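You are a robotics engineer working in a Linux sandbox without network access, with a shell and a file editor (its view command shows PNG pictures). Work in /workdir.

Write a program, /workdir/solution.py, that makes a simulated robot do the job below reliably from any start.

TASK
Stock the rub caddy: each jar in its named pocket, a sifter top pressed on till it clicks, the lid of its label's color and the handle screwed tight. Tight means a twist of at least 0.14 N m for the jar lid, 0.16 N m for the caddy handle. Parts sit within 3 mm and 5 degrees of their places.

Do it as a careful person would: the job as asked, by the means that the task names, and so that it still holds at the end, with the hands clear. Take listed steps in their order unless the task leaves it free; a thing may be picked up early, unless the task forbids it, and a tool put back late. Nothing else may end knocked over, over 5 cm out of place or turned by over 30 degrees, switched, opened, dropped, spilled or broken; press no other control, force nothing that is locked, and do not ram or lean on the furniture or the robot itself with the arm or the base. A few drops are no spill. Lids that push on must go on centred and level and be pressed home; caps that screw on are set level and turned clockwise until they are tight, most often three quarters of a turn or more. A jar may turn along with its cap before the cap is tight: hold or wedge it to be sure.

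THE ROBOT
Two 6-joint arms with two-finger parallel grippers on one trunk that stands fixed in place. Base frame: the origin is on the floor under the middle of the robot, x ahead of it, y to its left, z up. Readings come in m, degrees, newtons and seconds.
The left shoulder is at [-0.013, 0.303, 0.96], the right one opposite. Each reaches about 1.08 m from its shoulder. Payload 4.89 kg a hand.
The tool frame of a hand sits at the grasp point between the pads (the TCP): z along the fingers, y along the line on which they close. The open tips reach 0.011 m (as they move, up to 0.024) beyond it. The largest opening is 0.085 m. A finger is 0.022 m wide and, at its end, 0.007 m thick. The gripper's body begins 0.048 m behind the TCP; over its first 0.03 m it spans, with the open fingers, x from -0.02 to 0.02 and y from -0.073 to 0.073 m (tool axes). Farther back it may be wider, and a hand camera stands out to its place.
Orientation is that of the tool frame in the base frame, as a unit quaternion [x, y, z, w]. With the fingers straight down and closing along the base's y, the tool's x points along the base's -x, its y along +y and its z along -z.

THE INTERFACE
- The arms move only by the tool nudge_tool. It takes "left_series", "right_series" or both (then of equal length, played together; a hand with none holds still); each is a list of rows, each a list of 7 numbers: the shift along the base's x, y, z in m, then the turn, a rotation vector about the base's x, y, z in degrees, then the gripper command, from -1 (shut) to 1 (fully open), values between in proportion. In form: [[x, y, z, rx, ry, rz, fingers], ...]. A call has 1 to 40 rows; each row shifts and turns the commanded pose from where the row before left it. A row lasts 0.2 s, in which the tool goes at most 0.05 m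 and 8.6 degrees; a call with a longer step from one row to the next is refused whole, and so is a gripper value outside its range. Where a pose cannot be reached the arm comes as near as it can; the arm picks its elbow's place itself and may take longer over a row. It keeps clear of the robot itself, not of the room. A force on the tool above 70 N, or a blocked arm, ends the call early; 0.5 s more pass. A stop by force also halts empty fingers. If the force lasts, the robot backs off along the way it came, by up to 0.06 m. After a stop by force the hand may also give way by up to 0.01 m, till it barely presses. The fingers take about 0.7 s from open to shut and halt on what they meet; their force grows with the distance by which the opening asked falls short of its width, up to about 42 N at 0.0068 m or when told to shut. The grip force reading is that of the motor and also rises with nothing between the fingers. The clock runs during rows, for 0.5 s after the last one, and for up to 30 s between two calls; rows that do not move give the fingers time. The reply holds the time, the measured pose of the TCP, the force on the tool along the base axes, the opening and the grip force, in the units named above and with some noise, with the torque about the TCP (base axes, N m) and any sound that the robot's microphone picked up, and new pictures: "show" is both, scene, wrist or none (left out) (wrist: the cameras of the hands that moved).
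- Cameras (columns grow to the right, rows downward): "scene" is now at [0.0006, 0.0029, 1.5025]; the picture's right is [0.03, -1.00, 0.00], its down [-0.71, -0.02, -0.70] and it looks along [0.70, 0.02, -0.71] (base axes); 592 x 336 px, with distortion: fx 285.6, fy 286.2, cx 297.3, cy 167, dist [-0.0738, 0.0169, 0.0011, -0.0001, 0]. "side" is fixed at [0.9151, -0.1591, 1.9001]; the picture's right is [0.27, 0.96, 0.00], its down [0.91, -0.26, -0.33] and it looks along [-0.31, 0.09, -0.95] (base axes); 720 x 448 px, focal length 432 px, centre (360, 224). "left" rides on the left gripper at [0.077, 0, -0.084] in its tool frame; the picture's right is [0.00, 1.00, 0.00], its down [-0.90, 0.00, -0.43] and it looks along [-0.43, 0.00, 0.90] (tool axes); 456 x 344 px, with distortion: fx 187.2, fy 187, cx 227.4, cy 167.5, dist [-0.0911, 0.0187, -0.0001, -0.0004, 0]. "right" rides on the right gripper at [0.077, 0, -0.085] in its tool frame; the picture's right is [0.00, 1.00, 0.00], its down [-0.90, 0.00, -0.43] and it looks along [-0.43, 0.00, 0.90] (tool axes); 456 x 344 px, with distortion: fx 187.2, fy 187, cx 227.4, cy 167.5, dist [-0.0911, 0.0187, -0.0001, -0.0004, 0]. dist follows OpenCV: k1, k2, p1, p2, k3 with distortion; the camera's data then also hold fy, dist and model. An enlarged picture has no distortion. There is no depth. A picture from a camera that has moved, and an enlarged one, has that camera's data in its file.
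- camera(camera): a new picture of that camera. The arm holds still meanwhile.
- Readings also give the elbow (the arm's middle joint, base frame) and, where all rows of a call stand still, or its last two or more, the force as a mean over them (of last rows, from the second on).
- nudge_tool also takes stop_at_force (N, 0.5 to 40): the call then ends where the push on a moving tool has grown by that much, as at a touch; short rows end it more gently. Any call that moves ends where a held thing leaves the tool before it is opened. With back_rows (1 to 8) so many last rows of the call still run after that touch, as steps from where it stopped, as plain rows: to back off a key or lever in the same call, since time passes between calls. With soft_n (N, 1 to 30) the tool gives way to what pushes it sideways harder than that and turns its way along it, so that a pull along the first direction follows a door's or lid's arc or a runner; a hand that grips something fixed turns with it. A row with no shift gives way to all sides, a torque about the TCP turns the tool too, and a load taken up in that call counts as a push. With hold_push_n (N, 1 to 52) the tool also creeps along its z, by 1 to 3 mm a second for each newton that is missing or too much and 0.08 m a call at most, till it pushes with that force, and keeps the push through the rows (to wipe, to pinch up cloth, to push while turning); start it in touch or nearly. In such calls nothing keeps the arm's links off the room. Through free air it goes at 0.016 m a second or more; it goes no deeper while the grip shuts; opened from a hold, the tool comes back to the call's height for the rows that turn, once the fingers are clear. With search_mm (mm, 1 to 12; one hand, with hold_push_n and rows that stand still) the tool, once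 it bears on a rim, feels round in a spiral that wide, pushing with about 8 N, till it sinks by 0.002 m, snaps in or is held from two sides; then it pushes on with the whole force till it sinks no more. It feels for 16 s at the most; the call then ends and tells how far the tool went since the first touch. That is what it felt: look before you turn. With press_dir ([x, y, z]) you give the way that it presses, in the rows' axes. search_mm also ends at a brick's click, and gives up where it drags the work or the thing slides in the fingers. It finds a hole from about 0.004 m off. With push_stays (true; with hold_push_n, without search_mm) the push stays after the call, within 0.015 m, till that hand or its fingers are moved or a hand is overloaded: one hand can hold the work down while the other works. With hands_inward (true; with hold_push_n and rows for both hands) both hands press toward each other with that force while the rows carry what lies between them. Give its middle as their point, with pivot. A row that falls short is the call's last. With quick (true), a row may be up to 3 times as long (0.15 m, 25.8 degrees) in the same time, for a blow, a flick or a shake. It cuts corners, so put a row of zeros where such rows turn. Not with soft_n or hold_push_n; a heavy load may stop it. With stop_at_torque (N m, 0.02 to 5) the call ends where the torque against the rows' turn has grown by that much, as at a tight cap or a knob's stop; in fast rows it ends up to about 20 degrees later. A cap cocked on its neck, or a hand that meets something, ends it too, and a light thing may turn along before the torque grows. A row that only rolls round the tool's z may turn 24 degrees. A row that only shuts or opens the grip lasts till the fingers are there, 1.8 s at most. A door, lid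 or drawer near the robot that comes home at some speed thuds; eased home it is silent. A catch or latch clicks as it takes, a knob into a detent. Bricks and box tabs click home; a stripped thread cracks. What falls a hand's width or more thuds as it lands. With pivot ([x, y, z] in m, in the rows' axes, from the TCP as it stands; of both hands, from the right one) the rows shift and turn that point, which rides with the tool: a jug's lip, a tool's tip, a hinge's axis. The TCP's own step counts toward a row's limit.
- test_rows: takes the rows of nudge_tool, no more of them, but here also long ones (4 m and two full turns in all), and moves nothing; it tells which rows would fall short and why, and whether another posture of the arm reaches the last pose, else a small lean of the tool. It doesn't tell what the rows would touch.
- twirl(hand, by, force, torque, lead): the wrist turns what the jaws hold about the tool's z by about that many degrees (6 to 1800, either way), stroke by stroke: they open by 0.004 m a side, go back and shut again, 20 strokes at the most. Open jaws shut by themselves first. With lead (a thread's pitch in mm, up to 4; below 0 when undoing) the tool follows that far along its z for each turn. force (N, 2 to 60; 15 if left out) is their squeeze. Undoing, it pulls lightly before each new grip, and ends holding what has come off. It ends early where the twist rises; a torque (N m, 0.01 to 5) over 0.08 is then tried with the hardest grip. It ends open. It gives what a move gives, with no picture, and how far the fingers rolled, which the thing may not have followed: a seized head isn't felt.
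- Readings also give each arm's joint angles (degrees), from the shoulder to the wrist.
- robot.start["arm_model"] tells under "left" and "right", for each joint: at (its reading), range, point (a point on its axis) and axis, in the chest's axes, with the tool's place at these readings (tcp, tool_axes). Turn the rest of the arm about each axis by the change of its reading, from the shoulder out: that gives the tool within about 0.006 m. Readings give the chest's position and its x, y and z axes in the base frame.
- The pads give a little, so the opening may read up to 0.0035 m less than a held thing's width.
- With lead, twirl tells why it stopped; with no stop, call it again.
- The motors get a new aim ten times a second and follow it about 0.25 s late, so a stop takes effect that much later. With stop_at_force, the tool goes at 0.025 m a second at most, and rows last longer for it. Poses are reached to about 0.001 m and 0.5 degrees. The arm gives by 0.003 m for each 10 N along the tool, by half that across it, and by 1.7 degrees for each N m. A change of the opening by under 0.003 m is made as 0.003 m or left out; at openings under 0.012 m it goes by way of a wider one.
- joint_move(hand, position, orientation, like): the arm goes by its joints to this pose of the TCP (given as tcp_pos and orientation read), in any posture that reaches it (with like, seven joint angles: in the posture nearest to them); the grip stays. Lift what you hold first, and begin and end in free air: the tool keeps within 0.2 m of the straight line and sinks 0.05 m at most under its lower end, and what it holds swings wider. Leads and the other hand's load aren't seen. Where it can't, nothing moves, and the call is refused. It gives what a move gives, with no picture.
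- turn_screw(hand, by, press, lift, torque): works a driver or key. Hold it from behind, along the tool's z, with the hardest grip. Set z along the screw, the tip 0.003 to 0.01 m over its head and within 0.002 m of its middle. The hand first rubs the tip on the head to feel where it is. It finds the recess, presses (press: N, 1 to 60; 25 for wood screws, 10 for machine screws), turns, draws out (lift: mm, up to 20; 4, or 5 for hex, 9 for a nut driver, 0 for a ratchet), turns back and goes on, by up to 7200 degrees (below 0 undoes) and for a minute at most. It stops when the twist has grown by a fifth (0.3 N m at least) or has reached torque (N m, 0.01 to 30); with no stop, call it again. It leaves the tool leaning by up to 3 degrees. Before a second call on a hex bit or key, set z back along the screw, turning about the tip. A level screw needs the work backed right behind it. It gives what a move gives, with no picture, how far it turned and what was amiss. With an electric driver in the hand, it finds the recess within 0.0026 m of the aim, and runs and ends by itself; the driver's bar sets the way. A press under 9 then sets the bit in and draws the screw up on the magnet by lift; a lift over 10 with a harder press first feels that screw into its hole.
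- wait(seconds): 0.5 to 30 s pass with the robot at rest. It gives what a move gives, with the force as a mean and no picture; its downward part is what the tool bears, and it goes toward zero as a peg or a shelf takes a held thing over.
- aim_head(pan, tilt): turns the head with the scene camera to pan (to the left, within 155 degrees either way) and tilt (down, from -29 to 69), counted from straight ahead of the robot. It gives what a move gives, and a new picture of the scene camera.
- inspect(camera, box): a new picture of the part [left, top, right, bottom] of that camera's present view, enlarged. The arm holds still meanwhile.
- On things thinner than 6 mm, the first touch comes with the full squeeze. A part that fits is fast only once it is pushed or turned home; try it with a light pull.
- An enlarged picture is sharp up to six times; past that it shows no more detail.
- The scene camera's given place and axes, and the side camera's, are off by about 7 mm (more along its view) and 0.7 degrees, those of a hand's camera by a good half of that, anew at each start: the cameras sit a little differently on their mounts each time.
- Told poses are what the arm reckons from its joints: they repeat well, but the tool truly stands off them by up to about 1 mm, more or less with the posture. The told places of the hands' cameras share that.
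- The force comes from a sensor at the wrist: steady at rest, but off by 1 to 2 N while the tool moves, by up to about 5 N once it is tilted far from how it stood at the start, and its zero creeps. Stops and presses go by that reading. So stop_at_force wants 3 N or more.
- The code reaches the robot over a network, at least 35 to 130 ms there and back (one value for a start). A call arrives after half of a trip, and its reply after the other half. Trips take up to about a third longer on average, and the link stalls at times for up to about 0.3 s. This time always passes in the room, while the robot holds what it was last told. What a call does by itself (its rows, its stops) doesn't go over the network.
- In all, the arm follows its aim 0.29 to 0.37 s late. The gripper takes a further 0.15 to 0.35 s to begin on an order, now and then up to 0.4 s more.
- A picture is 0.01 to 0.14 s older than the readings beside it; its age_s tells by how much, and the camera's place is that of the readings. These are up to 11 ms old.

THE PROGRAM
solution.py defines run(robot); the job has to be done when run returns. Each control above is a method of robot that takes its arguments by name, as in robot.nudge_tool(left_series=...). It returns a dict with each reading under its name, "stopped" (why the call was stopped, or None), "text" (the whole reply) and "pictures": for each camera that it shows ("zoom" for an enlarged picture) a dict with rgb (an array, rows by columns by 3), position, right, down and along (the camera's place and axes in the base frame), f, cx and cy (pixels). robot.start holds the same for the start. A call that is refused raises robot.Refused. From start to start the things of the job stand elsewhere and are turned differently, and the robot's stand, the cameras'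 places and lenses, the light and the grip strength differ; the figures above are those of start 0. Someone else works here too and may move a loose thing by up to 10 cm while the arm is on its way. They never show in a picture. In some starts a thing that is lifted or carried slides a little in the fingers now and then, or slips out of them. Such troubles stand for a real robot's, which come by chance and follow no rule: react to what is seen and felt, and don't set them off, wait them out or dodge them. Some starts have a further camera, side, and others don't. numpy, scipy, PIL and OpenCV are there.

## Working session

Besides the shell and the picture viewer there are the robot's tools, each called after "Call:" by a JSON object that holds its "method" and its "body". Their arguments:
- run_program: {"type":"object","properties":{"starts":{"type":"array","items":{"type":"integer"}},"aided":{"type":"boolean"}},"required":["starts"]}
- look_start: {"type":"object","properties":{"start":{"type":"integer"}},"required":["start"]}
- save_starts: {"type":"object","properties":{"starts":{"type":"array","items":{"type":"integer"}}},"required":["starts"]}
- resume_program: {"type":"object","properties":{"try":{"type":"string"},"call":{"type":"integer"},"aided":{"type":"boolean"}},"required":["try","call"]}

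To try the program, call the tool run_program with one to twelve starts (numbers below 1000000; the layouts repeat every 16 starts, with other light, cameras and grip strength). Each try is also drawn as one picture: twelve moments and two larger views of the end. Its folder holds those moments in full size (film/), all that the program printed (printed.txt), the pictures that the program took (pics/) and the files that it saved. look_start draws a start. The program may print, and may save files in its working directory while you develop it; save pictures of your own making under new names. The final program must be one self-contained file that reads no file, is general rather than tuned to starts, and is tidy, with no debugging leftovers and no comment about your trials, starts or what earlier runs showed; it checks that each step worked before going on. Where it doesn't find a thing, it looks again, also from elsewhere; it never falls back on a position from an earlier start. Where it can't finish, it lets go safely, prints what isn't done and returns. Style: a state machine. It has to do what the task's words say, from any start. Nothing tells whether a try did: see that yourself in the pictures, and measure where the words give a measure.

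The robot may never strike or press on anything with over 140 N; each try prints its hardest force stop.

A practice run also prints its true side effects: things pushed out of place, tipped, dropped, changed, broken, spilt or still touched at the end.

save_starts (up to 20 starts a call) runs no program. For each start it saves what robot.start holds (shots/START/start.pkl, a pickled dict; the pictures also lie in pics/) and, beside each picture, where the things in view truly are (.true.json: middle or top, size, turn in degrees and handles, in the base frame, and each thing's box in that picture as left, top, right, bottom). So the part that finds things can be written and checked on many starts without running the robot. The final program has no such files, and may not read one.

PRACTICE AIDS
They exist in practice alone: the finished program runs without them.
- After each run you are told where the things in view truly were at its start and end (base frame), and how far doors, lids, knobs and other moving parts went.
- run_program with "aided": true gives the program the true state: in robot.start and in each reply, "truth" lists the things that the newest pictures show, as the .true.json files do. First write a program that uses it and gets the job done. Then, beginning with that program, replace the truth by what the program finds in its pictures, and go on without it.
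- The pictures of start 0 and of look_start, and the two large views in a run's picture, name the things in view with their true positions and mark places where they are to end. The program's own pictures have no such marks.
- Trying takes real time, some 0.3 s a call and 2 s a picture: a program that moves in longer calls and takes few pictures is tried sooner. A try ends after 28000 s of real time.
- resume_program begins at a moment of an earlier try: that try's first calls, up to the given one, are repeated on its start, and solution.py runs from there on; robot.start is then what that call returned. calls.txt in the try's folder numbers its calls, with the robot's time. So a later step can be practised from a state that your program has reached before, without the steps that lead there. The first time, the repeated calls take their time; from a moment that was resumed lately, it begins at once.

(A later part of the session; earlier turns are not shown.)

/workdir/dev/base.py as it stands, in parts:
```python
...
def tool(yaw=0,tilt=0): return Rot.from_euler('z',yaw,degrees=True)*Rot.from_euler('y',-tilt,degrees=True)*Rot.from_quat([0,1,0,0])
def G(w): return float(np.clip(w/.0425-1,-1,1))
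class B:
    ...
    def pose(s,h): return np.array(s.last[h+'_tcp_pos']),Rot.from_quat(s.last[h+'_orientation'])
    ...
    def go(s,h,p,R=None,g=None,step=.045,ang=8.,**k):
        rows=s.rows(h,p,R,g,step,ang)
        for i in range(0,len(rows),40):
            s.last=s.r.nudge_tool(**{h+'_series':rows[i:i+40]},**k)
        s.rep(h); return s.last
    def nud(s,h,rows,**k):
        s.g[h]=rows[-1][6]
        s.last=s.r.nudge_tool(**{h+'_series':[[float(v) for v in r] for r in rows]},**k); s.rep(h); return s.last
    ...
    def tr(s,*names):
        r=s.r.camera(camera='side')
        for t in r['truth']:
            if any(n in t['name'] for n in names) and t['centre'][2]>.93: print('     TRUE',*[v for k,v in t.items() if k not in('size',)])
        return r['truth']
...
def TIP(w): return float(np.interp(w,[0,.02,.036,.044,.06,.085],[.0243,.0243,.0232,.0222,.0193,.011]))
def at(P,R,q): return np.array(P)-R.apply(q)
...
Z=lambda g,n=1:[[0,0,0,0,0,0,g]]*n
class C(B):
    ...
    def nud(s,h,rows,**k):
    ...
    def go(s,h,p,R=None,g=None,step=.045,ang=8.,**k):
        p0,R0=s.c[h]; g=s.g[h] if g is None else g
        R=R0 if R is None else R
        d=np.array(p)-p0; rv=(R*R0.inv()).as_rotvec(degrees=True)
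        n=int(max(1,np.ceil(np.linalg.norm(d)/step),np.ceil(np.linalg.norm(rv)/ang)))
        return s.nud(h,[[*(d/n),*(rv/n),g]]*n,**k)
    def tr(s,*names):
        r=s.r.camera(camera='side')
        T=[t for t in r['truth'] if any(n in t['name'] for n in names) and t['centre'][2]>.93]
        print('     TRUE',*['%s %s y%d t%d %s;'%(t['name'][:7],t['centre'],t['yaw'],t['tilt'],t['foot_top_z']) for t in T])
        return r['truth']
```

Call:
{"method": "resume_program", "body": {"try": "runs/008_start0", "call": 9, "aided": true}}

```text
start 0: the program ran to its end; ended at 108 s after 67 calls; force stops 0; side effects: rub jar beef is still touched; rub sifter1 is still touched; picture: runs/009_start0/film.png
truly, at the start (base frame, m): rub caddy middle [0.891, -0.1, 0.935], turned -90.0 degrees; beef rub jar middle [0.691, -0.34, 0.958], turned 68.0 degrees; pork rub jar middle [0.74, 0.071, 0.958], turned 132.0 degrees; chicken rub jar middle [0.814, -0.336, 0.958], turned -101.0 degrees; lamb rub jar middle [0.857, 0.134, 0.958], turned -3.0 degrees; sifter top middle [0.994, -0.015, 0.914], turned 171.0 degrees; jar lid middle [0.669, -0.133, 0.92], turned 100.0 degrees; sifter top middle [0.791, -0.026, 0.914], turned -120.0 degrees; jar lid middle [0.752, -0.174, 0.92], turned -14.0 degrees; sifter top middle [0.912, -0.333, 0.914], turned -77.0 degrees; jar lid middle [0.705, -0.257, 0.92], turned -147.0 degrees; sifter top middle [0.624, -0.256, 0.915], turned -4.0 degrees; jar lid middle [0.696, -0.06, 0.92], turned -70.0 degrees; caddy handle middle [0.803, -0.232, 0.925], turned 88.0 degrees
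truly, at the end (base frame, m): rub caddy middle [0.894, -0.099, 0.935], turned -89.0 degrees; beef rub jar middle [0.901, -0.157, 0.971], turned 91.0 degrees; pork rub jar middle [0.74, 0.071, 0.958], turned 132.0 degrees; chicken rub jar middle [0.814, -0.336, 0.958], turned -101.0 degrees; lamb rub jar middle [0.857, 0.134, 0.958], turned -3.0 degrees; sifter top middle [0.994, -0.015, 0.914], turned 171.0 degrees; jar lid middle [0.669, -0.133, 0.92], turned 100.0 degrees; sifter top middle [0.905, -0.154, 1.023], turned -115.0 degrees; jar lid middle [0.752, -0.174, 0.92], turned -14.0 degrees; sifter top middle [0.912, -0.333, 0.914], turned -77.0 degrees; jar lid middle [0.705, -0.257, 0.92], turned -147.0 degrees; sifter top middle [0.624, -0.256, 0.915], turned -4.0 degrees; jar lid middle [0.696, -0.06, 0.92], turned -70.0 degrees; caddy handle middle [0.803, -0.232, 0.925], turned 88.0 degrees; bowl of soapy water middle [1.11, -0.13, 0.944], turned 0.0 degrees; cutlery drawer middle [0.856, 0.05, 0.758], slid to 0.0 (shut 0.0, open 0.425)
truly, parts that move: corner drawer slides from 0 (shut) to 425 (open) mm: 0 at the start, 0 to 0 on the way, 0 at the end; head of the pepper mill turns from 0 (shut) to 3600 (open) degrees: 0 at the start, 0 to 0 on the way, 0 at the end; cutlery drawer slides from 0 (shut) to 425 (open) mm: 0 at the start, 0 to 0 on the way, 0 at the end
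(0, 1)
67.2 [ 0.8955 -0.1576  1.0405] err [-0.3  0.3  3. ] [-0.   0.1 -0.1] F [0.0, 1.0, 0.6] Tz -0.07 w 0.0355 stopped in row 11 
     TRUE beef ru [0.901, -0.157, 0.97] y91 t0 [0.922, 1.019]; sifter  [0.901, -0.156, 1.018] y-119 t0 [1.013, 1.022];
OFF (0, 2)
71.0 [ 0.8958 -0.1564  1.0454] err [-0.   0.5  7.9] [-0.1  0.  -0.2] F [0.1, 1.2, -0.4] Tz -0.09 w 0.0355 stopped in row 6 (
     TRUE beef ru [0.901, -0.157, 0.97] y91 t0 [0.922, 1.019]; sifter  [0.902, -0.155, 1.023] y-118 t4 [1.018, 1.029];
OFF (0, -1)
75.0 [ 0.8957 -0.1598  1.0446] err [-0.1  0.1  7.1] [-0.   0.1 -0.1] F [0.0, 1.3, 0.6] Tz -0.09 w 0.0355 stopped in row 7 (
     TRUE beef ru [0.901, -0.157, 0.97] y91 t0 [0.922, 1.019]; sifter  [0.901, -0.158, 1.023] y-117 t1 [1.019, 1.028];
OFF (0, -2)
79.0 [ 0.8961 -0.1608  1.0446] err [0.3 0.1 7.1] [-0.   0.  -0.1] F [0.0, 1.3, 0.7] Tz -0.09 w 0.0355 stopped in row 7 (
     TRUE beef ru [0.901, -0.157, 0.97] y91 t0 [0.922, 1.019]; sifter  [0.901, -0.159, 1.023] y-117 t1 [1.019, 1.028];
OFF (1, 0)
83.1 [ 0.897  -0.1589  1.044 ] err [ 0.2 -0.   6.5] [-0.   0.1 -0.1] F [-0.1, 1.0, 0.3] Tz -0.08 w 0.0355 stopped in row 8 (
     TRUE beef ru [0.901, -0.157, 0.97] y91 t0 [0.922, 1.019]; sifter  [0.902, -0.157, 1.023] y-117 t2 [1.018, 1.029];
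OFF (2, 0)
87.5 [ 0.8984 -0.1587  1.0436] err [0.6 0.2 6.1] [-0.   0.1 -0.1] F [0.0, 1.0, 0.1] Tz -0.09 w 0.0355 stopped in row 9 (
     TRUE beef ru [0.901, -0.157, 0.97] y91 t0 [0.922, 1.019]; sifter  [0.904, -0.157, 1.023] y-117 t3 [1.017, 1.029];
OFF (-1, 0)
92.1 [ 0.8948 -0.1589  1.0412] err [-0.  -0.   3.7] [-0.   0.1 -0.1] F [-0.2, 1.3, 0.1] Tz -0.07 w 0.0355 stopped in row 11 
     TRUE beef ru [0.901, -0.157, 0.97] y91 t0 [0.922, 1.019]; sifter  [0.9, -0.158, 1.021] y-113 t16 [1.01, 1.033];
OFF (-2, 0)
97.0 [ 0.8934 -0.1591  1.0404] err [-0.4 -0.2  2.9] [-0.   0.1 -0.1] F [0.0, 1.2, 0.1] Tz -0.09 w 0.0355 stopped in row 11 
     TRUE beef ru [0.901, -0.157, 0.97] y91 t0 [0.922, 1.019]; sifter  [0.899, -0.158, 1.021] y-113 t16 [1.009, 1.032];
99.6 [ 0.8974 -0.157   1.0479] err [-0.4 -0.1  0.4] [-0.1  0.  -0.1] F [-0.7, 1.1, 0.5] Tz -0.1 w 0.0355
108.0 [ 0.8996 -0.1546  1.0414] err [ 1.8  2.3 -6.1] [-1.6 -1.1 -0. ] F [-1.4, 0.6, 3.4] Tz -0.09 w 0.0352 the right tool went since the first touch: [0.002, 0.0023, -0.0065] stopped in row 5 (
     TRUE rub cad [0.894, -0.099, 0.935] y-89 t0 [0.91, 0.96]; beef ru [0.901, -0.157, 0.971] y91 t0 [0.922, 1.019]; sifter  [0.905, -0.154, 1.023] y-115 t3 [1.018, 1.029];
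```

```bash
cd /workdir; d=$(ls -d runs/* | tail -1); cat $d/printed.txt | cut -c1-230 | head -42
```

```text
JAR (-1, 0)
18.6 [ 0.8928 -0.1576  1.0398] err [ 0.4 -0.1  0.2] [-0.  -0.2 -0.4] F [0.0, 1.3, -1.5] Tz -0.12 w 0.044
21.8 [ 0.8921 -0.1577  1.0025] err [-0.3 -0.2 14.9] [-0.   0.1 -0.3] F [-0.1, 1.8, 1.4] Tz -0.14 w 0.044 stopped in row 13 
     TRUE rub cad [0.892, -0.1, 0.935] y-90 t0 [0.91, 0.96]; beef ru [0.898, -0.158, 0.971] y90 t3 [0.922, 1.021];
JAR (1, 0)
24.2 [ 0.8947 -0.1577  1.0393] err [ 0.3 -0.2 -0.3] [ 0.1  0.1 -0.2] F [-0.4, 1.1, -2.0] Tz -0.11 w 0.044
27.4 [ 0.8945 -0.1575  1.0025] err [ 0.1  0.  14.9] [-0.   0.1 -0.3] F [-0.3, 1.6, 1.1] Tz -0.11 w 0.044 stopped in row 13 
     TRUE rub cad [0.894, -0.1, 0.935] y-89 t0 [0.91, 0.96]; beef ru [0.9, -0.158, 0.971] y90 t2 [0.922, 1.021];
JAR (-3, 0)
29.8 [ 0.8905 -0.158   1.0398] err [ 0.1 -0.5  0.2] [ 0.1  0.1 -0.2] F [-0.3, 1.3, -1.8] Tz -0.12 w 0.044
32.0 [ 0.8912 -0.1582  1.0212] err [ 0.8 -0.7 33.6] [-0.2 -0.4 -0.1] F [-0.2, 0.9, -2.4] Tz -0.09 w 0.044 stopped in row 8 (
     TRUE rub cad [0.892, -0.1, 0.935] y-90 t0 [0.91, 0.96]; beef ru [0.897, -0.159, 0.99] y90 t3 [0.94, 1.04];
JAR (-1, 2)
34.1 [ 0.8929 -0.1559  1.0408] err [ 0.5 -0.4  1.2] [ 0.3  0.1 -0. ] F [-0.5, 0.7, -2.1] Tz -0.07 w 0.044
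37.4 [ 0.8925 -0.1562  1.0027] err [ 0.1 -0.7 15.1] [-0.1 -0.1 -0. ] F [-0.5, 0.2, 1.8] Tz -0.08 w 0.044 stopped in row 13 
     TRUE rub cad [0.892, -0.099, 0.935] y-90 t0 [0.91, 0.96]; beef ru [0.898, -0.157, 0.971] y90 t3 [0.922, 1.021];
JAR (3, 3)
39.7 [ 0.8967 -0.155   1.0392] err [ 0.3 -0.5 -0.4] [ 0.  -0.1  0. ] F [-0.7, 0.7, -1.7] Tz -0.08 w 0.044
46.8 [ 0.8952 -0.1563  1.0022] err [ -1.2  -1.8 -37.4] [-0.   1.4  0.8] F [-0.3, 1.2, 1.2] Tz -0.08 w 0.044 the right tool went since the first touch: [-0.0003, -0.0012, -0.0212] stopped in row 5 (
     TRUE rub cad [0.894, -0.099, 0.935] y-89 t0 [0.91, 0.96]; beef ru [0.9, -0.157, 0.971] y91 t1 [0.922, 1.02];
48.2 [ 0.8952 -0.1563  1.0022] err [0. 0. 0.] [0. 0. 0.] F [-0.5, 1.0, 0.3] Tz -0.09 w 0.0604
49.6 [ 0.8931 -0.1579  1.096 ] err [-0.3 -0.4 -0.6] [ 0.   0.1 -0.1] F [-0.4, 1.0, -0.3] Tz -0.1 w 0.0604
     TRUE beef ru [0.901, -0.157, 0.97] y91 t0 [0.922, 1.019];
51.2 [ 0.786  -0.0281  1.0748] err [ 0.2 -0.2  0.3] [-0.1 -0.  -0.2] F [-0.3, 0.9, -0.5] Tz -0.08 w 0.0524
53.3 [ 0.7863 -0.0279  0.9376] err [ 0.5 -0.   0.6] [-0.   0.1 -0.1] F [-0.1, 0.7, 0.4] Tz -0.05 w 0.0524
54.7 [ 0.7863 -0.028   0.9375] err [ 0.5 -0.1  0.5] [-0.   0.1 -0.1] F [-0.1, 1.3, 0.4] Tz -0.09 w 0.0355
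57.0 [ 0.7857 -0.028   1.0841] err [-0.1 -0.1 -0.4] [-0.   0.1 -0.1] F [0.0, 0.9, -0.3] Tz -0.09 w 0.0355
     TRUE sifter  [0.791, -0.027, 1.061] y-120 t0 [1.057, 1.066];
58.6 [ 0.8957 -0.1585  1.0845] err [-0.1  0.4  0. ] [-0.1  0.1  0. ] F [0.1, 1.6, -0.5] Tz -0.12 w 0.0355
OFF (0, 0)
62.4 [ 0.8956 -0.1582  1.0406] err [-0.2  0.7  3.1] [-0.   0.1 -0.1] F [0.5, 1.4, 0.6] Tz -0.08 w 0.0355 stopped in row 11 
     TRUE beef ru [0.901, -0.157, 0.97] y91 t0 [0.922, 1.019]; sifter  [0.901, -0.157, 1.018] y-119 t0 [1.013, 1.022];
OFF (0, 1)
67.2 [ 0.8955 -0.1576  1.0405] err [-0.3  0.3  3. ] [-0.   0.1 -0.1] F [0.0, 1.0, 0.6] Tz -0.07 w 0.0355 stopped in row 11 
     TRUE beef ru [0.901, -0.157, 0.97] y91 t0 [0.922, 1.019]; sifter  [0.901, -0.156, 1.018] y-119 t0 [1.013, 1.022];
OFF (0, 2)
71.0 [ 0.8958 -0.1564  1.0454] err [-0.   0.5  7.9] [-0.1  0.  -0.2] F [0.1, 1.2, -0.4] Tz -0.09 w 0.0355 stopped in row 6 (
     TRUE beef ru [0.901, -0.157, 0.97] y91 t0 [0.922, 1.019]; sifter  [0.902, -0.155, 1.023] y-118 t4 [1.018, 1.029];
OFF (0, -1)
75.0 [ 0.8957 -0.1598  1.0446] err [-0.1  0.1  7.1] [-0.   0.1 -0.1] F [0.0, 1.3, 0.6] Tz -0.09 w 0.0355 stopped in row 7 (
     TRUE beef ru [0.901, -0.157, 0.97] y91 t0 [0.922, 1.019]; sifter  [0.901, -0.158, 1.023] y-117 t1 [1.019, 1.028];
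OFF (0, -2)
```

```bash
cd /workdir; grep -n " 58.6 s" runs/009_start0/calls.txt; cat > dev/e1.py <<'E'
def hook(b,h,P,y,TH,q,depth,al=10,lim=6):
    d=np.array([np.cos(np.radians(y)),np.sin(np.radians(y)),0]); up=np.array([0,0,1e-3]); R=tool(y,TH); Ra=tool(y,TH+al)
    b.q=True
    b.go(h,at(P-.003*d+8*up,Ra,q),Ra)
    way=[(P-.003*d+3*up,Ra),(P-.003*d+1*up,Ra),(P-.001*d+1*up,Ra),(P+.001*d+.8*up,Ra),(P+.001*d+.6*up,Ra),(P+.001*d-.5*up,tool(y,TH+al/2)),(P+.0005*d-2*up,R),(P-3*up,R)]
    rows=[]; p0,R0=b.c[h]
    for w,Rw in way:
        p=at(w,Rw,q); rows.append([*(p-p0),*(Rw*R0.inv()).as_rotvec(degrees=True),-1]); p0,R0=p,Rw
    b.q=False
    b.nud(h,rows+Z(-1,2))
    b.nud(h,[[0,0,-.0015,0,0,0,-1]]*depth,stop_at_force=lim)
def run(robot):
    b=C(robot,-1); h='right'; TH=35; y=20; R=tool(y,TH)
    T=b.tr('beef','sifter'); get=lambda T,n:[t for t in T if n in t['name'] and t['centre'][2]>.95][0]
    q=R.inv().apply(np.array([.9009,-.1574,1.0570])-b.pose(h)[0]); print(q)
    b.nud(h,Z(-1))
    for d in [(0,0),(2,0),(-1.5,0),(0,1.5),(0,-1.5),(1.5,1.5),(0,0)]:
        print('OFF',d)
        P=np.array([*get(T,'beef')['centre'][:2],1.019])+[d[0]/1e3,d[1]/1e3,0]
        hook(b,h,P,y,TH,q,5); b.tr('sifter','beef')
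        if d==(0,0) and 'n' in dir(): break
        n=1
        b.q=True; b.nud(h,[[0,0,.007,0,0,0,-1]]*2); b.q=False; T=b.tr('sifter','beef')
    b.nud(h,[[0,0,-.0015,0,0,0,-1]]*14,stop_at_force=26);  b.tr('sifter','beef')
    b.nud(h,Z(G(.052)))
    b.go(h,at([*P[:2],1.08],R,q),R,g=G(.06),show='wrist'); T=b.tr('sifter','beef','rub caddy')
    q=[.006,0,TIP(.044)]; p=[.669,-.133]
    b.go(h,at([*p,1.05],R,q),R,g=G(.06))
    b.go(h,at([*p,.919],R,q),R,step=.02)
    b.nud(h,Z(-1)); q=R.inv().apply(np.array([*p,.91])-b.pose(h)[0])
    b.go(h,at([*p,1.06],R,q),R,step=.02); b.tr('lid')
    P=np.array([*get(T,'beef')['centre'][:2],1.021])
    b.go(h,at([*P[:2],1.05],R,q),R)
    for d in [(0,0),(0,1),(0,2),(0,-1),(0,-2),(1,0),(2,0),(-1,0),(-2,0)]:
        print('OFF',d); b.q=True
        b.go(h,at([P[0]+d[0]/1e3,P[1]+d[1]/1e3,1.025],R,q),R); b.q=False
        b.nud(h,[[0,0,-.001,0,0,0,-1]]*9,stop_at_force=3); b.tr('lid','beef')
        b.q=True; b.nud(h,[[0,0,.009,0,0,0,-1]]); b.q=False
E
cat dev/base.py dev/e1.py > solution.py
```

```text
37:37 58.6 s nudge_tool
```

Call:
{"method": "resume_program", "body": {"try": "runs/009_start0", "call": 37, "aided": true}}

```text
start 0: the program ran to its end; ended at 161 s after 89 calls; force stops 0; side effects: rub lid beef is still touched; picture: runs/010_start0/film.png
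truly, at the start (base frame, m): rub caddy middle [0.891, -0.1, 0.935], turned -90.0 degrees; beef rub jar middle [0.691, -0.34, 0.958], turned 68.0 degrees; pork rub jar middle [0.74, 0.071, 0.958], turned 132.0 degrees; chicken rub jar middle [0.814, -0.336, 0.958], turned -101.0 degrees; lamb rub jar middle [0.857, 0.134, 0.958], turned -3.0 degrees; sifter top middle [0.994, -0.015, 0.914], turned 171.0 degrees; jar lid middle [0.669, -0.133, 0.92], turned 100.0 degrees; sifter top middle [0.791, -0.026, 0.914], turned -120.0 degrees; jar lid middle [0.752, -0.174, 0.92], turned -14.0 degrees; sifter top middle [0.912, -0.333, 0.914], turned -77.0 degrees; jar lid middle [0.705, -0.257, 0.92], turned -147.0 degrees; sifter top middle [0.624, -0.256, 0.915], turned -4.0 degrees; jar lid middle [0.696, -0.06, 0.92], turned -70.0 degrees; caddy handle middle [0.803, -0.232, 0.925], turned 88.0 degrees
truly, at the end (base frame, m): rub caddy middle [0.894, -0.099, 0.935], turned -89.0 degrees; beef rub jar middle [0.901, -0.157, 0.97], turned 91.0 degrees; pork rub jar middle [0.74, 0.071, 0.958], turned 132.0 degrees; chicken rub jar middle [0.814, -0.336, 0.958], turned -101.0 degrees; lamb rub jar middle [0.857, 0.134, 0.958], turned -3.0 degrees; sifter top middle [0.994, -0.015, 0.914], turned 171.0 degrees; jar lid middle [0.9, -0.159, 1.04], turned 99.0 degrees; sifter top middle [0.901, -0.157, 1.017], turned -118.0 degrees; jar lid middle [0.752, -0.174, 0.92], turned -14.0 degrees; sifter top middle [0.912, -0.333, 0.914], turned -77.0 degrees; jar lid middle [0.705, -0.257, 0.92], turned -147.0 degrees; sifter top middle [0.624, -0.256, 0.915], turned -4.0 degrees; jar lid middle [0.696, -0.06, 0.92], turned -70.0 degrees; caddy handle middle [0.803,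 -0.232, 0.925], turned 88.0 degrees; bowl of soapy water middle [1.11, -0.13, 0.944], turned 0.0 degrees; cutlery drawer middle [0.856, 0.05, 0.758], slid to 0.0 (shut 0.0, open 0.425)
truly, parts that move: cutlery drawer slides from 0 (shut) to 425 (open) mm: 0 at the start, 0 to 0 on the way, 0 at the end; corner drawer slides from 0 (shut) to 425 (open) mm: 0 at the start, 0 to 0 on the way, 0 at the end
 0.1 -0.9 -1.3] [ 0.4  0.1 -0.2] F [-0.4, 1.1, -0.8] Tz -0.1 w 0.0435
     TRUE jar lid [0.67, -0.135, 1.068] y99 t0 [1.059, 1.078];
124.7 [ 0.8946 -0.1612  1.0786] err [ 0.6 -0.8 -1.2] [ 0.4  0.1 -0.2] F [0.1, 0.9, -0.3] Tz -0.07 w 0.0435
OFF (0, 0)
127.5 [ 0.8944 -0.1615  1.0509] err [ 0.4 -1.1  5.1] [ 0.3  0.1 -0.1] F [-0.2, 1.2, 1.0] Tz -0.1 w 0.0435 stopped in row 6 (
     TRUE beef ru [0.901, -0.157, 0.97] y91 t0 [0.922, 1.019]; jar lid [0.902, -0.159, 1.031] y99 t0 [1.021, 1.041];
OFF (0, 1)
131.7 [ 0.8944 -0.1602  1.051 ] err [ 0.4 -0.8  5.2] [ 0.3  0.1 -0.1] F [-0.1, 1.1, 0.7] Tz -0.08 w 0.0435 stopped in row 8 (
     TRUE beef ru [0.901, -0.157, 0.97] y91 t0 [0.922, 1.019]; jar lid [0.902, -0.158, 1.031] y99 t0 [1.021, 1.04];
OFF (0, 2)
136.2 [ 0.8943 -0.1594  1.0454] err [ 0.3 -1.  -0.4] [ 0.4  0.1 -0.2] F [0.0, 0.8, 0.2] Tz -0.05 w 0.0435
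     TRUE beef ru [0.901, -0.157, 0.97] y91 t0 [0.922, 1.019]; jar lid [0.902, -0.157, 1.025] y99 t0 [1.015, 1.035];
OFF (0, -1)
140.1 [ 0.8945 -0.1621  1.0511] err [ 0.5 -0.7  5.3] [ 0.3  0.1 -0.1] F [0.6, 0.7, 0.6] Tz -0.04 w 0.0435 stopped in row 7 (
     TRUE beef ru [0.901, -0.157, 0.97] y91 t0 [0.922, 1.019]; jar lid [0.902, -0.16, 1.031] y99 t0 [1.021, 1.041];
OFF (0, -2)
144.1 [ 0.8945 -0.1631  1.0509] err [ 0.5 -0.7  5.1] [ 0.3  0.1 -0.1] F [0.4, 1.1, 0.6] Tz -0.08 w 0.0435 stopped in row 8 (
     TRUE beef ru [0.901, -0.157, 0.97] y91 t0 [0.922, 1.019]; jar lid [0.902, -0.161, 1.031] y99 t0 [1.021, 1.041];
OFF (1, 0)
148.1 [ 0.8955 -0.1611  1.051 ] err [ 0.5 -0.7  5.2] [ 0.3  0.1 -0.1] F [-0.1, 1.0, 1.0] Tz -0.09 w 0.0435 stopped in row 8 (
     TRUE beef ru [0.901, -0.157, 0.97] y91 t0 [0.922, 1.019]; jar lid [0.903, -0.159, 1.031] y99 t0 [1.021, 1.041];
OFF (2, 0)
152.1 [ 0.8966 -0.1613  1.051 ] err [ 0.6 -0.9  5.2] [ 0.3  0.1 -0.1] F [0.1, 1.0, 0.7] Tz -0.09 w 0.0435 stopped in row 7 (
     TRUE beef ru [0.901, -0.157, 0.97] y91 t0 [0.922, 1.019]; jar lid [0.904, -0.159, 1.031] y99 t0 [1.021, 1.041];
OFF (-1, 0)
156.3 [ 0.8935 -0.1613  1.0511] err [ 0.5 -0.9  5.3] [ 0.4  0.1 -0.1] F [0.4, 0.7, 0.9] Tz -0.05 w 0.0435 stopped in row 8 (
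     TRUE beef ru [0.901, -0.157, 0.97] y91 t0 [0.922, 1.019]; jar lid [0.901, -0.159, 1.031] y99 t0 [1.021, 1.041];
OFF (-2, 0)
160.2 [ 0.8925 -0.1615  1.0509] err [ 0.5 -1.1  5.1] [ 0.4 -0.  -0.1] F [0.6, 1.1, 1.0] Tz -0.07 w 0.0435 stopped in row 7 (
     TRUE beef ru [0.901, -0.157, 0.97] y91 t0 [0.922, 1.019]; jar lid [0.9, -0.159, 1.031] y99 t0 [1.021, 1.041];
```

```bash
cd /workdir && ls dev runs view | head -150 && cat dev/base.py dev/e1.py dev/k.py dev/cam.py dev/truth.py
```

```text
dev:
base.py
cam.py
e1.py
k.py
lst.py
mont.py
truth.py

runs:
002_start1
003_start0
004_start0
005_start8
006_start8
008_start0
009_start0
010_start0

view:
m.png
m2.png
scene0.png
scene1.png
side0.png
side1.png
import numpy as np, cv2, pickle
from scipy.spatial.transform import Rotation as Rot
def tool(yaw=0,tilt=0): return Rot.from_euler('z',yaw,degrees=True)*Rot.from_euler('y',-tilt,degrees=True)*Rot.from_quat([0,1,0,0])
def G(w): return float(np.clip(w/.0425-1,-1,1))
class B:
    def __init__(s,robot,g=1):
        s.r=robot; s.last=robot.start; s.g={'left':g,'right':g}; s.n=0
    def pose(s,h): return np.array(s.last[h+'_tcp_pos']),Rot.from_quat(s.last[h+'_orientation'])
    def rows(s,h,p,R,g=None,step=.045,ang=8.):
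        p0,R0=s.pose(h); g=s.g[h] if g is None else g; s.g[h]=g
        R=R0 if R is None else R
        d=np.array(p)-p0; rv=(R*R0.inv()).as_rotvec(degrees=True)
        n=int(max(1,np.ceil(np.linalg.norm(d)/step),np.ceil(np.linalg.norm(rv)/ang)))
        return [[*map(float,d/n),*map(float,rv/n),g]]*n
    def go(s,h,p,R=None,g=None,step=.045,ang=8.,**k):
        rows=s.rows(h,p,R,g,step,ang)
        for i in range(0,len(rows),40):
            s.last=s.r.nudge_tool(**{h+'_series':rows[i:i+40]},**k)
        s.rep(h); return s.last
    def nud(s,h,rows,**k):
        s.g[h]=rows[-1][6]
        s.last=s.r.nudge_tool(**{h+'_series':[[float(v) for v in r] for r in rows]},**k); s.rep(h); return s.last
    def rep(s,h):
        l=s.last; R=Rot.from_quat(l[h+'_orientation']).as_matrix()
        extra=[x[:230].replace("the commanded pose now lies on the row's line, as far along as the tool got",'') for x in l['text'].split('\n') if not x.startswith(('t:','left_','right_','chest','head pan','left joints allow','right joints allow'))]
        print(l['t'],h[0],l[h+'_tcp_pos'],'yaw %.1f'%np.degrees(np.arctan2(-R[0,1],R[1,1])),'F',l[h+'_ft_force'],'T',l[h+'_wrist_torque'],'w',l[h+'_width'],'gf',l[h+'_gripper_force'],'J6',l[h+'_joint angles'][6],*extra)
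    def tr(s,*names):
        r=s.r.camera(camera='side')
        for t in r['truth']:
            if any(n in t['name'] for n in names) and t['centre'][2]>.93: print('     TRUE',*[v for k,v in t.items() if k not in('size',)])
        return r['truth']
    def save(s,name,obj):
        pickle.dump(obj,open(name+'.pkl','wb'))
def near(a,ref,per): return ref+(a-ref+per/2)%per-per/2
def TIP(w): return float(np.interp(w,[0,.02,.036,.044,.06,.085],[.0243,.0243,.0232,.0222,.0193,.011]))
def at(P,R,q): return np.array(P)-R.apply(q)
def fine(b,h,p,R,**k):
    b.go(h,p,R,**k)
    for i in range(2):
        p0,R0=b.pose(h)
        if np.linalg.norm(p0-p)<.0004: break
        b.go(h,p,R)
Z=lambda g,n=1:[[0,0,0,0,0,0,g]]*n
class C(B):
    def __init__(s,robot,g=1):
        B.__init__(s,robot,g); s.c={h:s.pose(h) for h in('left','right')}; s.q=False
    def rep(s,h):
        if s.q: return
        l=s.last; p,R=s.pose(h); e=(p-s.c[h][0])*1e3; er=(R*s.c[h][1].inv()).as_rotvec(degrees=True)
        extra=[x[:120] for x in l['text'].split('\n') if not x.startswith(('t:','left_','right_','chest','head pan','left joints allow','right joints allow'))]
        print(l['t'],p,'err',e.round(1),er.round(1),'F',l[h+'_ft_force'],'Tz',l[h+'_wrist_torque'][2],'w',l[h+'_width'],*[x[:18] if x.startswith('stopped in') else x for x in extra])
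    def nud(s,h,rows,**k):
        s.g[h]=rows[-1][6]
        s.last=s.r.nudge_tool(**{h+'_series':[[float(v) for v in r] for r in rows]},**k)
        p,R=s.c[h]; piv=np.array(k.get('pivot',[0,0,0.])); q=R.inv().apply(piv); P=p+piv
        for r in rows: P=P+r[:3]; R=Rot.from_rotvec(r[3:6],degrees=True)*R
        s.c[h]=(P-R.apply(q),R); s.rep(h)
        if 'search_mm' in k or 'soft_n' in k or 'stop_at_torque' in k and s.last['stopped']: s.c[h]=s.pose(h)
        elif s.last['stopped'] or 'hold_push_n' in k: s.c[h]=(np.array([*s.c[h][0][:2],s.pose(h)[0][2]]),R)
        return s.last
    def go(s,h,p,R=None,g=None,step=.045,ang=8.,**k):
        p0,R0=s.c[h]; g=s.g[h] if g is None else g
        R=R0 if R is None else R
        d=np.array(p)-p0; rv=(R*R0.inv()).as_rotvec(degrees=True)
        n=int(max(1,np.ceil(np.linalg.norm(d)/step),np.ceil(np.linalg.norm(rv)/ang)))
        return s.nud(h,[[*(d/n),*(rv/n),g]]*n,**k)
    def tr(s,*names):
        r=s.r.camera(camera='side')
        T=[t for t in r['truth'] if any(n in t['name'] for n in names) and t['centre'][2]>.93]
        print('     TRUE',*['%s %s y%d t%d %s;'%(t['name'][:7],t['centre'],t['yaw'],t['tilt'],t['foot_top_z']) for t in T])
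        return r['truth']
def hook(b,h,P,y,TH,q,depth,al=10,lim=6):
    d=np.array([np.cos(np.radians(y)),np.sin(np.radians(y)),0]); up=np.array([0,0,1e-3]); R=tool(y,TH); Ra=tool(y,TH+al)
    b.q=True
    b.go(h,at(P-.003*d+8*up,Ra,q),Ra)
    way=[(P-.003*d+3*up,Ra),(P-.003*d+1*up,Ra),(P-.001*d+1*up,Ra),(P+.001*d+.8*up,Ra),(P+.001*d+.6*up,Ra),(P+.001*d-.5*up,tool(y,TH+al/2)),(P+.0005*d-2*up,R),(P-3*up,R)]
    rows=[]; p0,R0=b.c[h]
    for w,Rw in way:
        p=at(w,Rw,q); rows.append([*(p-p0),*(Rw*R0.inv()).as_rotvec(degrees=True),-1]); p0,R0=p,Rw
    b.q=False
    b.nud(h,rows+Z(-1,2))
    b.nud(h,[[0,0,-.0015,0,0,0,-1]]*depth,stop_at_force=lim)
def run(robot):
    b=C(robot,-1); h='right'; TH=35; y=20; R=tool(y,TH)
    T=b.tr('beef','sifter'); get=lambda T,n:[t for t in T if n in t['name'] and t['centre'][2]>.95][0]
    q=R.inv().apply(np.array([.9009,-.1574,1.0570])-b.pose(h)[0]); print(q)
    b.nud(h,Z(-1))
    for d in [(0,0),(2,0),(-1.5,0),(0,1.5),(0,-1.5),(1.5,1.5),(0,0)]:
        print('OFF',d)
        P=np.array([*get(T,'beef')['centre'][:2],1.019])+[d[0]/1e3,d[1]/1e3,0]
        hook(b,h,P,y,TH,q,5); b.tr('sifter','beef')
        if d==(0,0) and 'n' in dir(): break
        n=1
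        b.q=True; b.nud(h,[[0,0,.007,0,0,0,-1]]*2); b.q=False; T=b.tr('sifter','beef')
    b.nud(h,[[0,0,-.0015,0,0,0,-1]]*14,stop_at_force=26);  b.tr('sifter','beef')
    b.nud(h,Z(G(.052)))
    b.go(h,at([*P[:2],1.08],R,q),R,g=G(.06),show='wrist'); T=b.tr('sifter','beef','rub caddy')
    q=[.006,0,TIP(.044)]; p=[.669,-.133]
    b.go(h,at([*p,1.05],R,q),R,g=G(.06))
    b.go(h,at([*p,.919],R,q),R,step=.02)
    b.nud(h,Z(-1)); q=R.inv().apply(np.array([*p,.91])-b.pose(h)[0])
    b.go(h,at([*p,1.06],R,q),R,step=.02); b.tr('lid')
    P=np.array([*get(T,'beef')['centre'][:2],1.021])
    b.go(h,at([*P[:2],1.05],R,q),R)
    for d in [(0,0),(0,1),(0,2),(0,-1),(0,-2),(1,0),(2,0),(-1,0),(-2,0)]:
        print('OFF',d); b.q=True
        b.go(h,at([P[0]+d[0]/1e3,P[1]+d[1]/1e3,1.025],R,q),R); b.q=False
        b.nud(h,[[0,0,-.001,0,0,0,-1]]*9,stop_at_force=3); b.tr('lid','beef')
        b.q=True; b.nud(h,[[0,0,.009,0,0,0,-1]]); b.q=False
import numpy as np, math, pickle
def axes(yaw,tilt):
    cy,sy,ct,st=math.cos(math.radians(yaw)),math.sin(math.radians(yaw)),math.cos(math.radians(tilt)),math.sin(math.radians(tilt))
    return np.array([[-cy*ct,-sy,cy*st],[-sy*ct,cy,sy*st],[-st,0,-ct]])
def ik(side,p,R):
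    s=1 if side=='right' else -1
    W=np.array(p)-.2418*R[:,2]-[.06,-.42*s,.96]
    r=math.hypot(W[0],W[1]); h=math.atan2(W[1],W[0])-s*math.asin(.127/r)
    e=np.array([math.cos(h),math.sin(h),0]); n=np.array([-e[1],e[0],0])
    a=np.cross(R[:,2],n); a/=np.linalg.norm(a)
    V=W-.1*a; rho=V@e; d=math.hypot(rho,V[2])
    c=(d*d-.425**2-.392**2)/(2*.425*.392)
    if c>1: return None
    q3=math.acos(c); q1=math.atan2(rho,V[2])-math.atan2(.392*math.sin(q3),.425+.392*c)
    q4=q1+q3+math.atan2(a[2],a@e)
    q5=math.acos(R[:,2]@n*s)
    q6=s*math.atan2(-R[:,1]@a*-1,-R[:,0]@a)
    return np.degrees([s*h,q1,q3,q4,q5,q6]),.817-d
if __name__=='__main__':
    print(ik('right',[.8991,-.1996,.9636],axes(0,20)),'[6.4, 45.5, 0.0, 59.3, 124.6, 92.2, 6.1]')
    print(ik('left',[.3836,.0597,1.26],axes(0,0)),'[32.0, -1.2, 0.0, 73.8, 72.6, 89.9, 31.9]')
    print(ik('left',[.5991,.5996,1.2],axes(30,90)))
    for z in (1.035,1.0):
      for r in (.84,.88,.92,.96,1.0,1.02,1.04):
        o=[]
        for t in (0,10,20,30,40,50,60,70,80):
            ok=[y for y in range(-170,171,2) if (k:=ik('right',[.06+r,-.42,z],axes(y,t))) and k[1]>.008 and 25<k[0][4]<155]
            o.append('%9s'%(f'{min(ok)}..{max(ok)}' if ok else '-'))
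        print(z,r,*o)
import json,cv2,numpy as np
def load(f):
    c=json.load(open(f+'.json')); c['rgb']=cv2.imread(f+'.png')[:,:,::-1].copy()
    for k in('position','right','down','along'): c[k]=np.array(c[k],float)
    return c
def proj(c,P):
    d=np.asarray(P,float)-c['position']; z=d@c['along']; x=d@c['right']/z; y=d@c['down']/z
    if 'dist' in c:
        k1,k2,p1,p2,k3=c['dist']; r=x*x+y*y; s=1+k1*r+k2*r*r
        x,y=x*s+2*p1*x*y+p2*(r+2*x*x),y*s+p1*(r+2*y*y)+2*p2*x*y
    return np.stack([c['f']*x+c['cx'],c.get('fy',c['f'])*y+c['cy']],-1)
def rect(c,o,u,v,w,h,res):
    a=(np.arange(int(w/res))+.5)*res-w/2; b=(np.arange(int(h/res))+.5)*res-h/2
    P=np.array(o)+a[None,:,None]*np.array(u)+b[:,None,None]*np.array(v)
    m=proj(c,P).astype(np.float32)
    return cv2.remap(c['rgb'],m[...,0],m[...,1],cv2.INTER_CUBIC)
def grid(im,res,step=.01):
    im=im.copy();h,w=im.shape[:2]
    for k in range(-30,31):
        x=int(round(w/2+k*step/res-.5)); y=int(round(h/2+k*step/res-.5))
        col=(0,255,255) if k%5 else (255,0,255)
        if 0<=x<w: im[::4,x]=col
        if 0<=y<h: im[y,::4]=col
    return im
import json,glob,pickle,sys,numpy as np
def truth(s):
    T={}
    for f in glob.glob(f'/workdir/shots/{s%16}/pics/*.true.json'):
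        for t in json.load(open(f))['things']:
            T[(t['name'],tuple(t.get('centre',t.get('top',()))))]=t
    return [T[k] for k in sorted(T) if any(w in k[0] for w in ('rub','sifter','jar lid','caddy'))]
```

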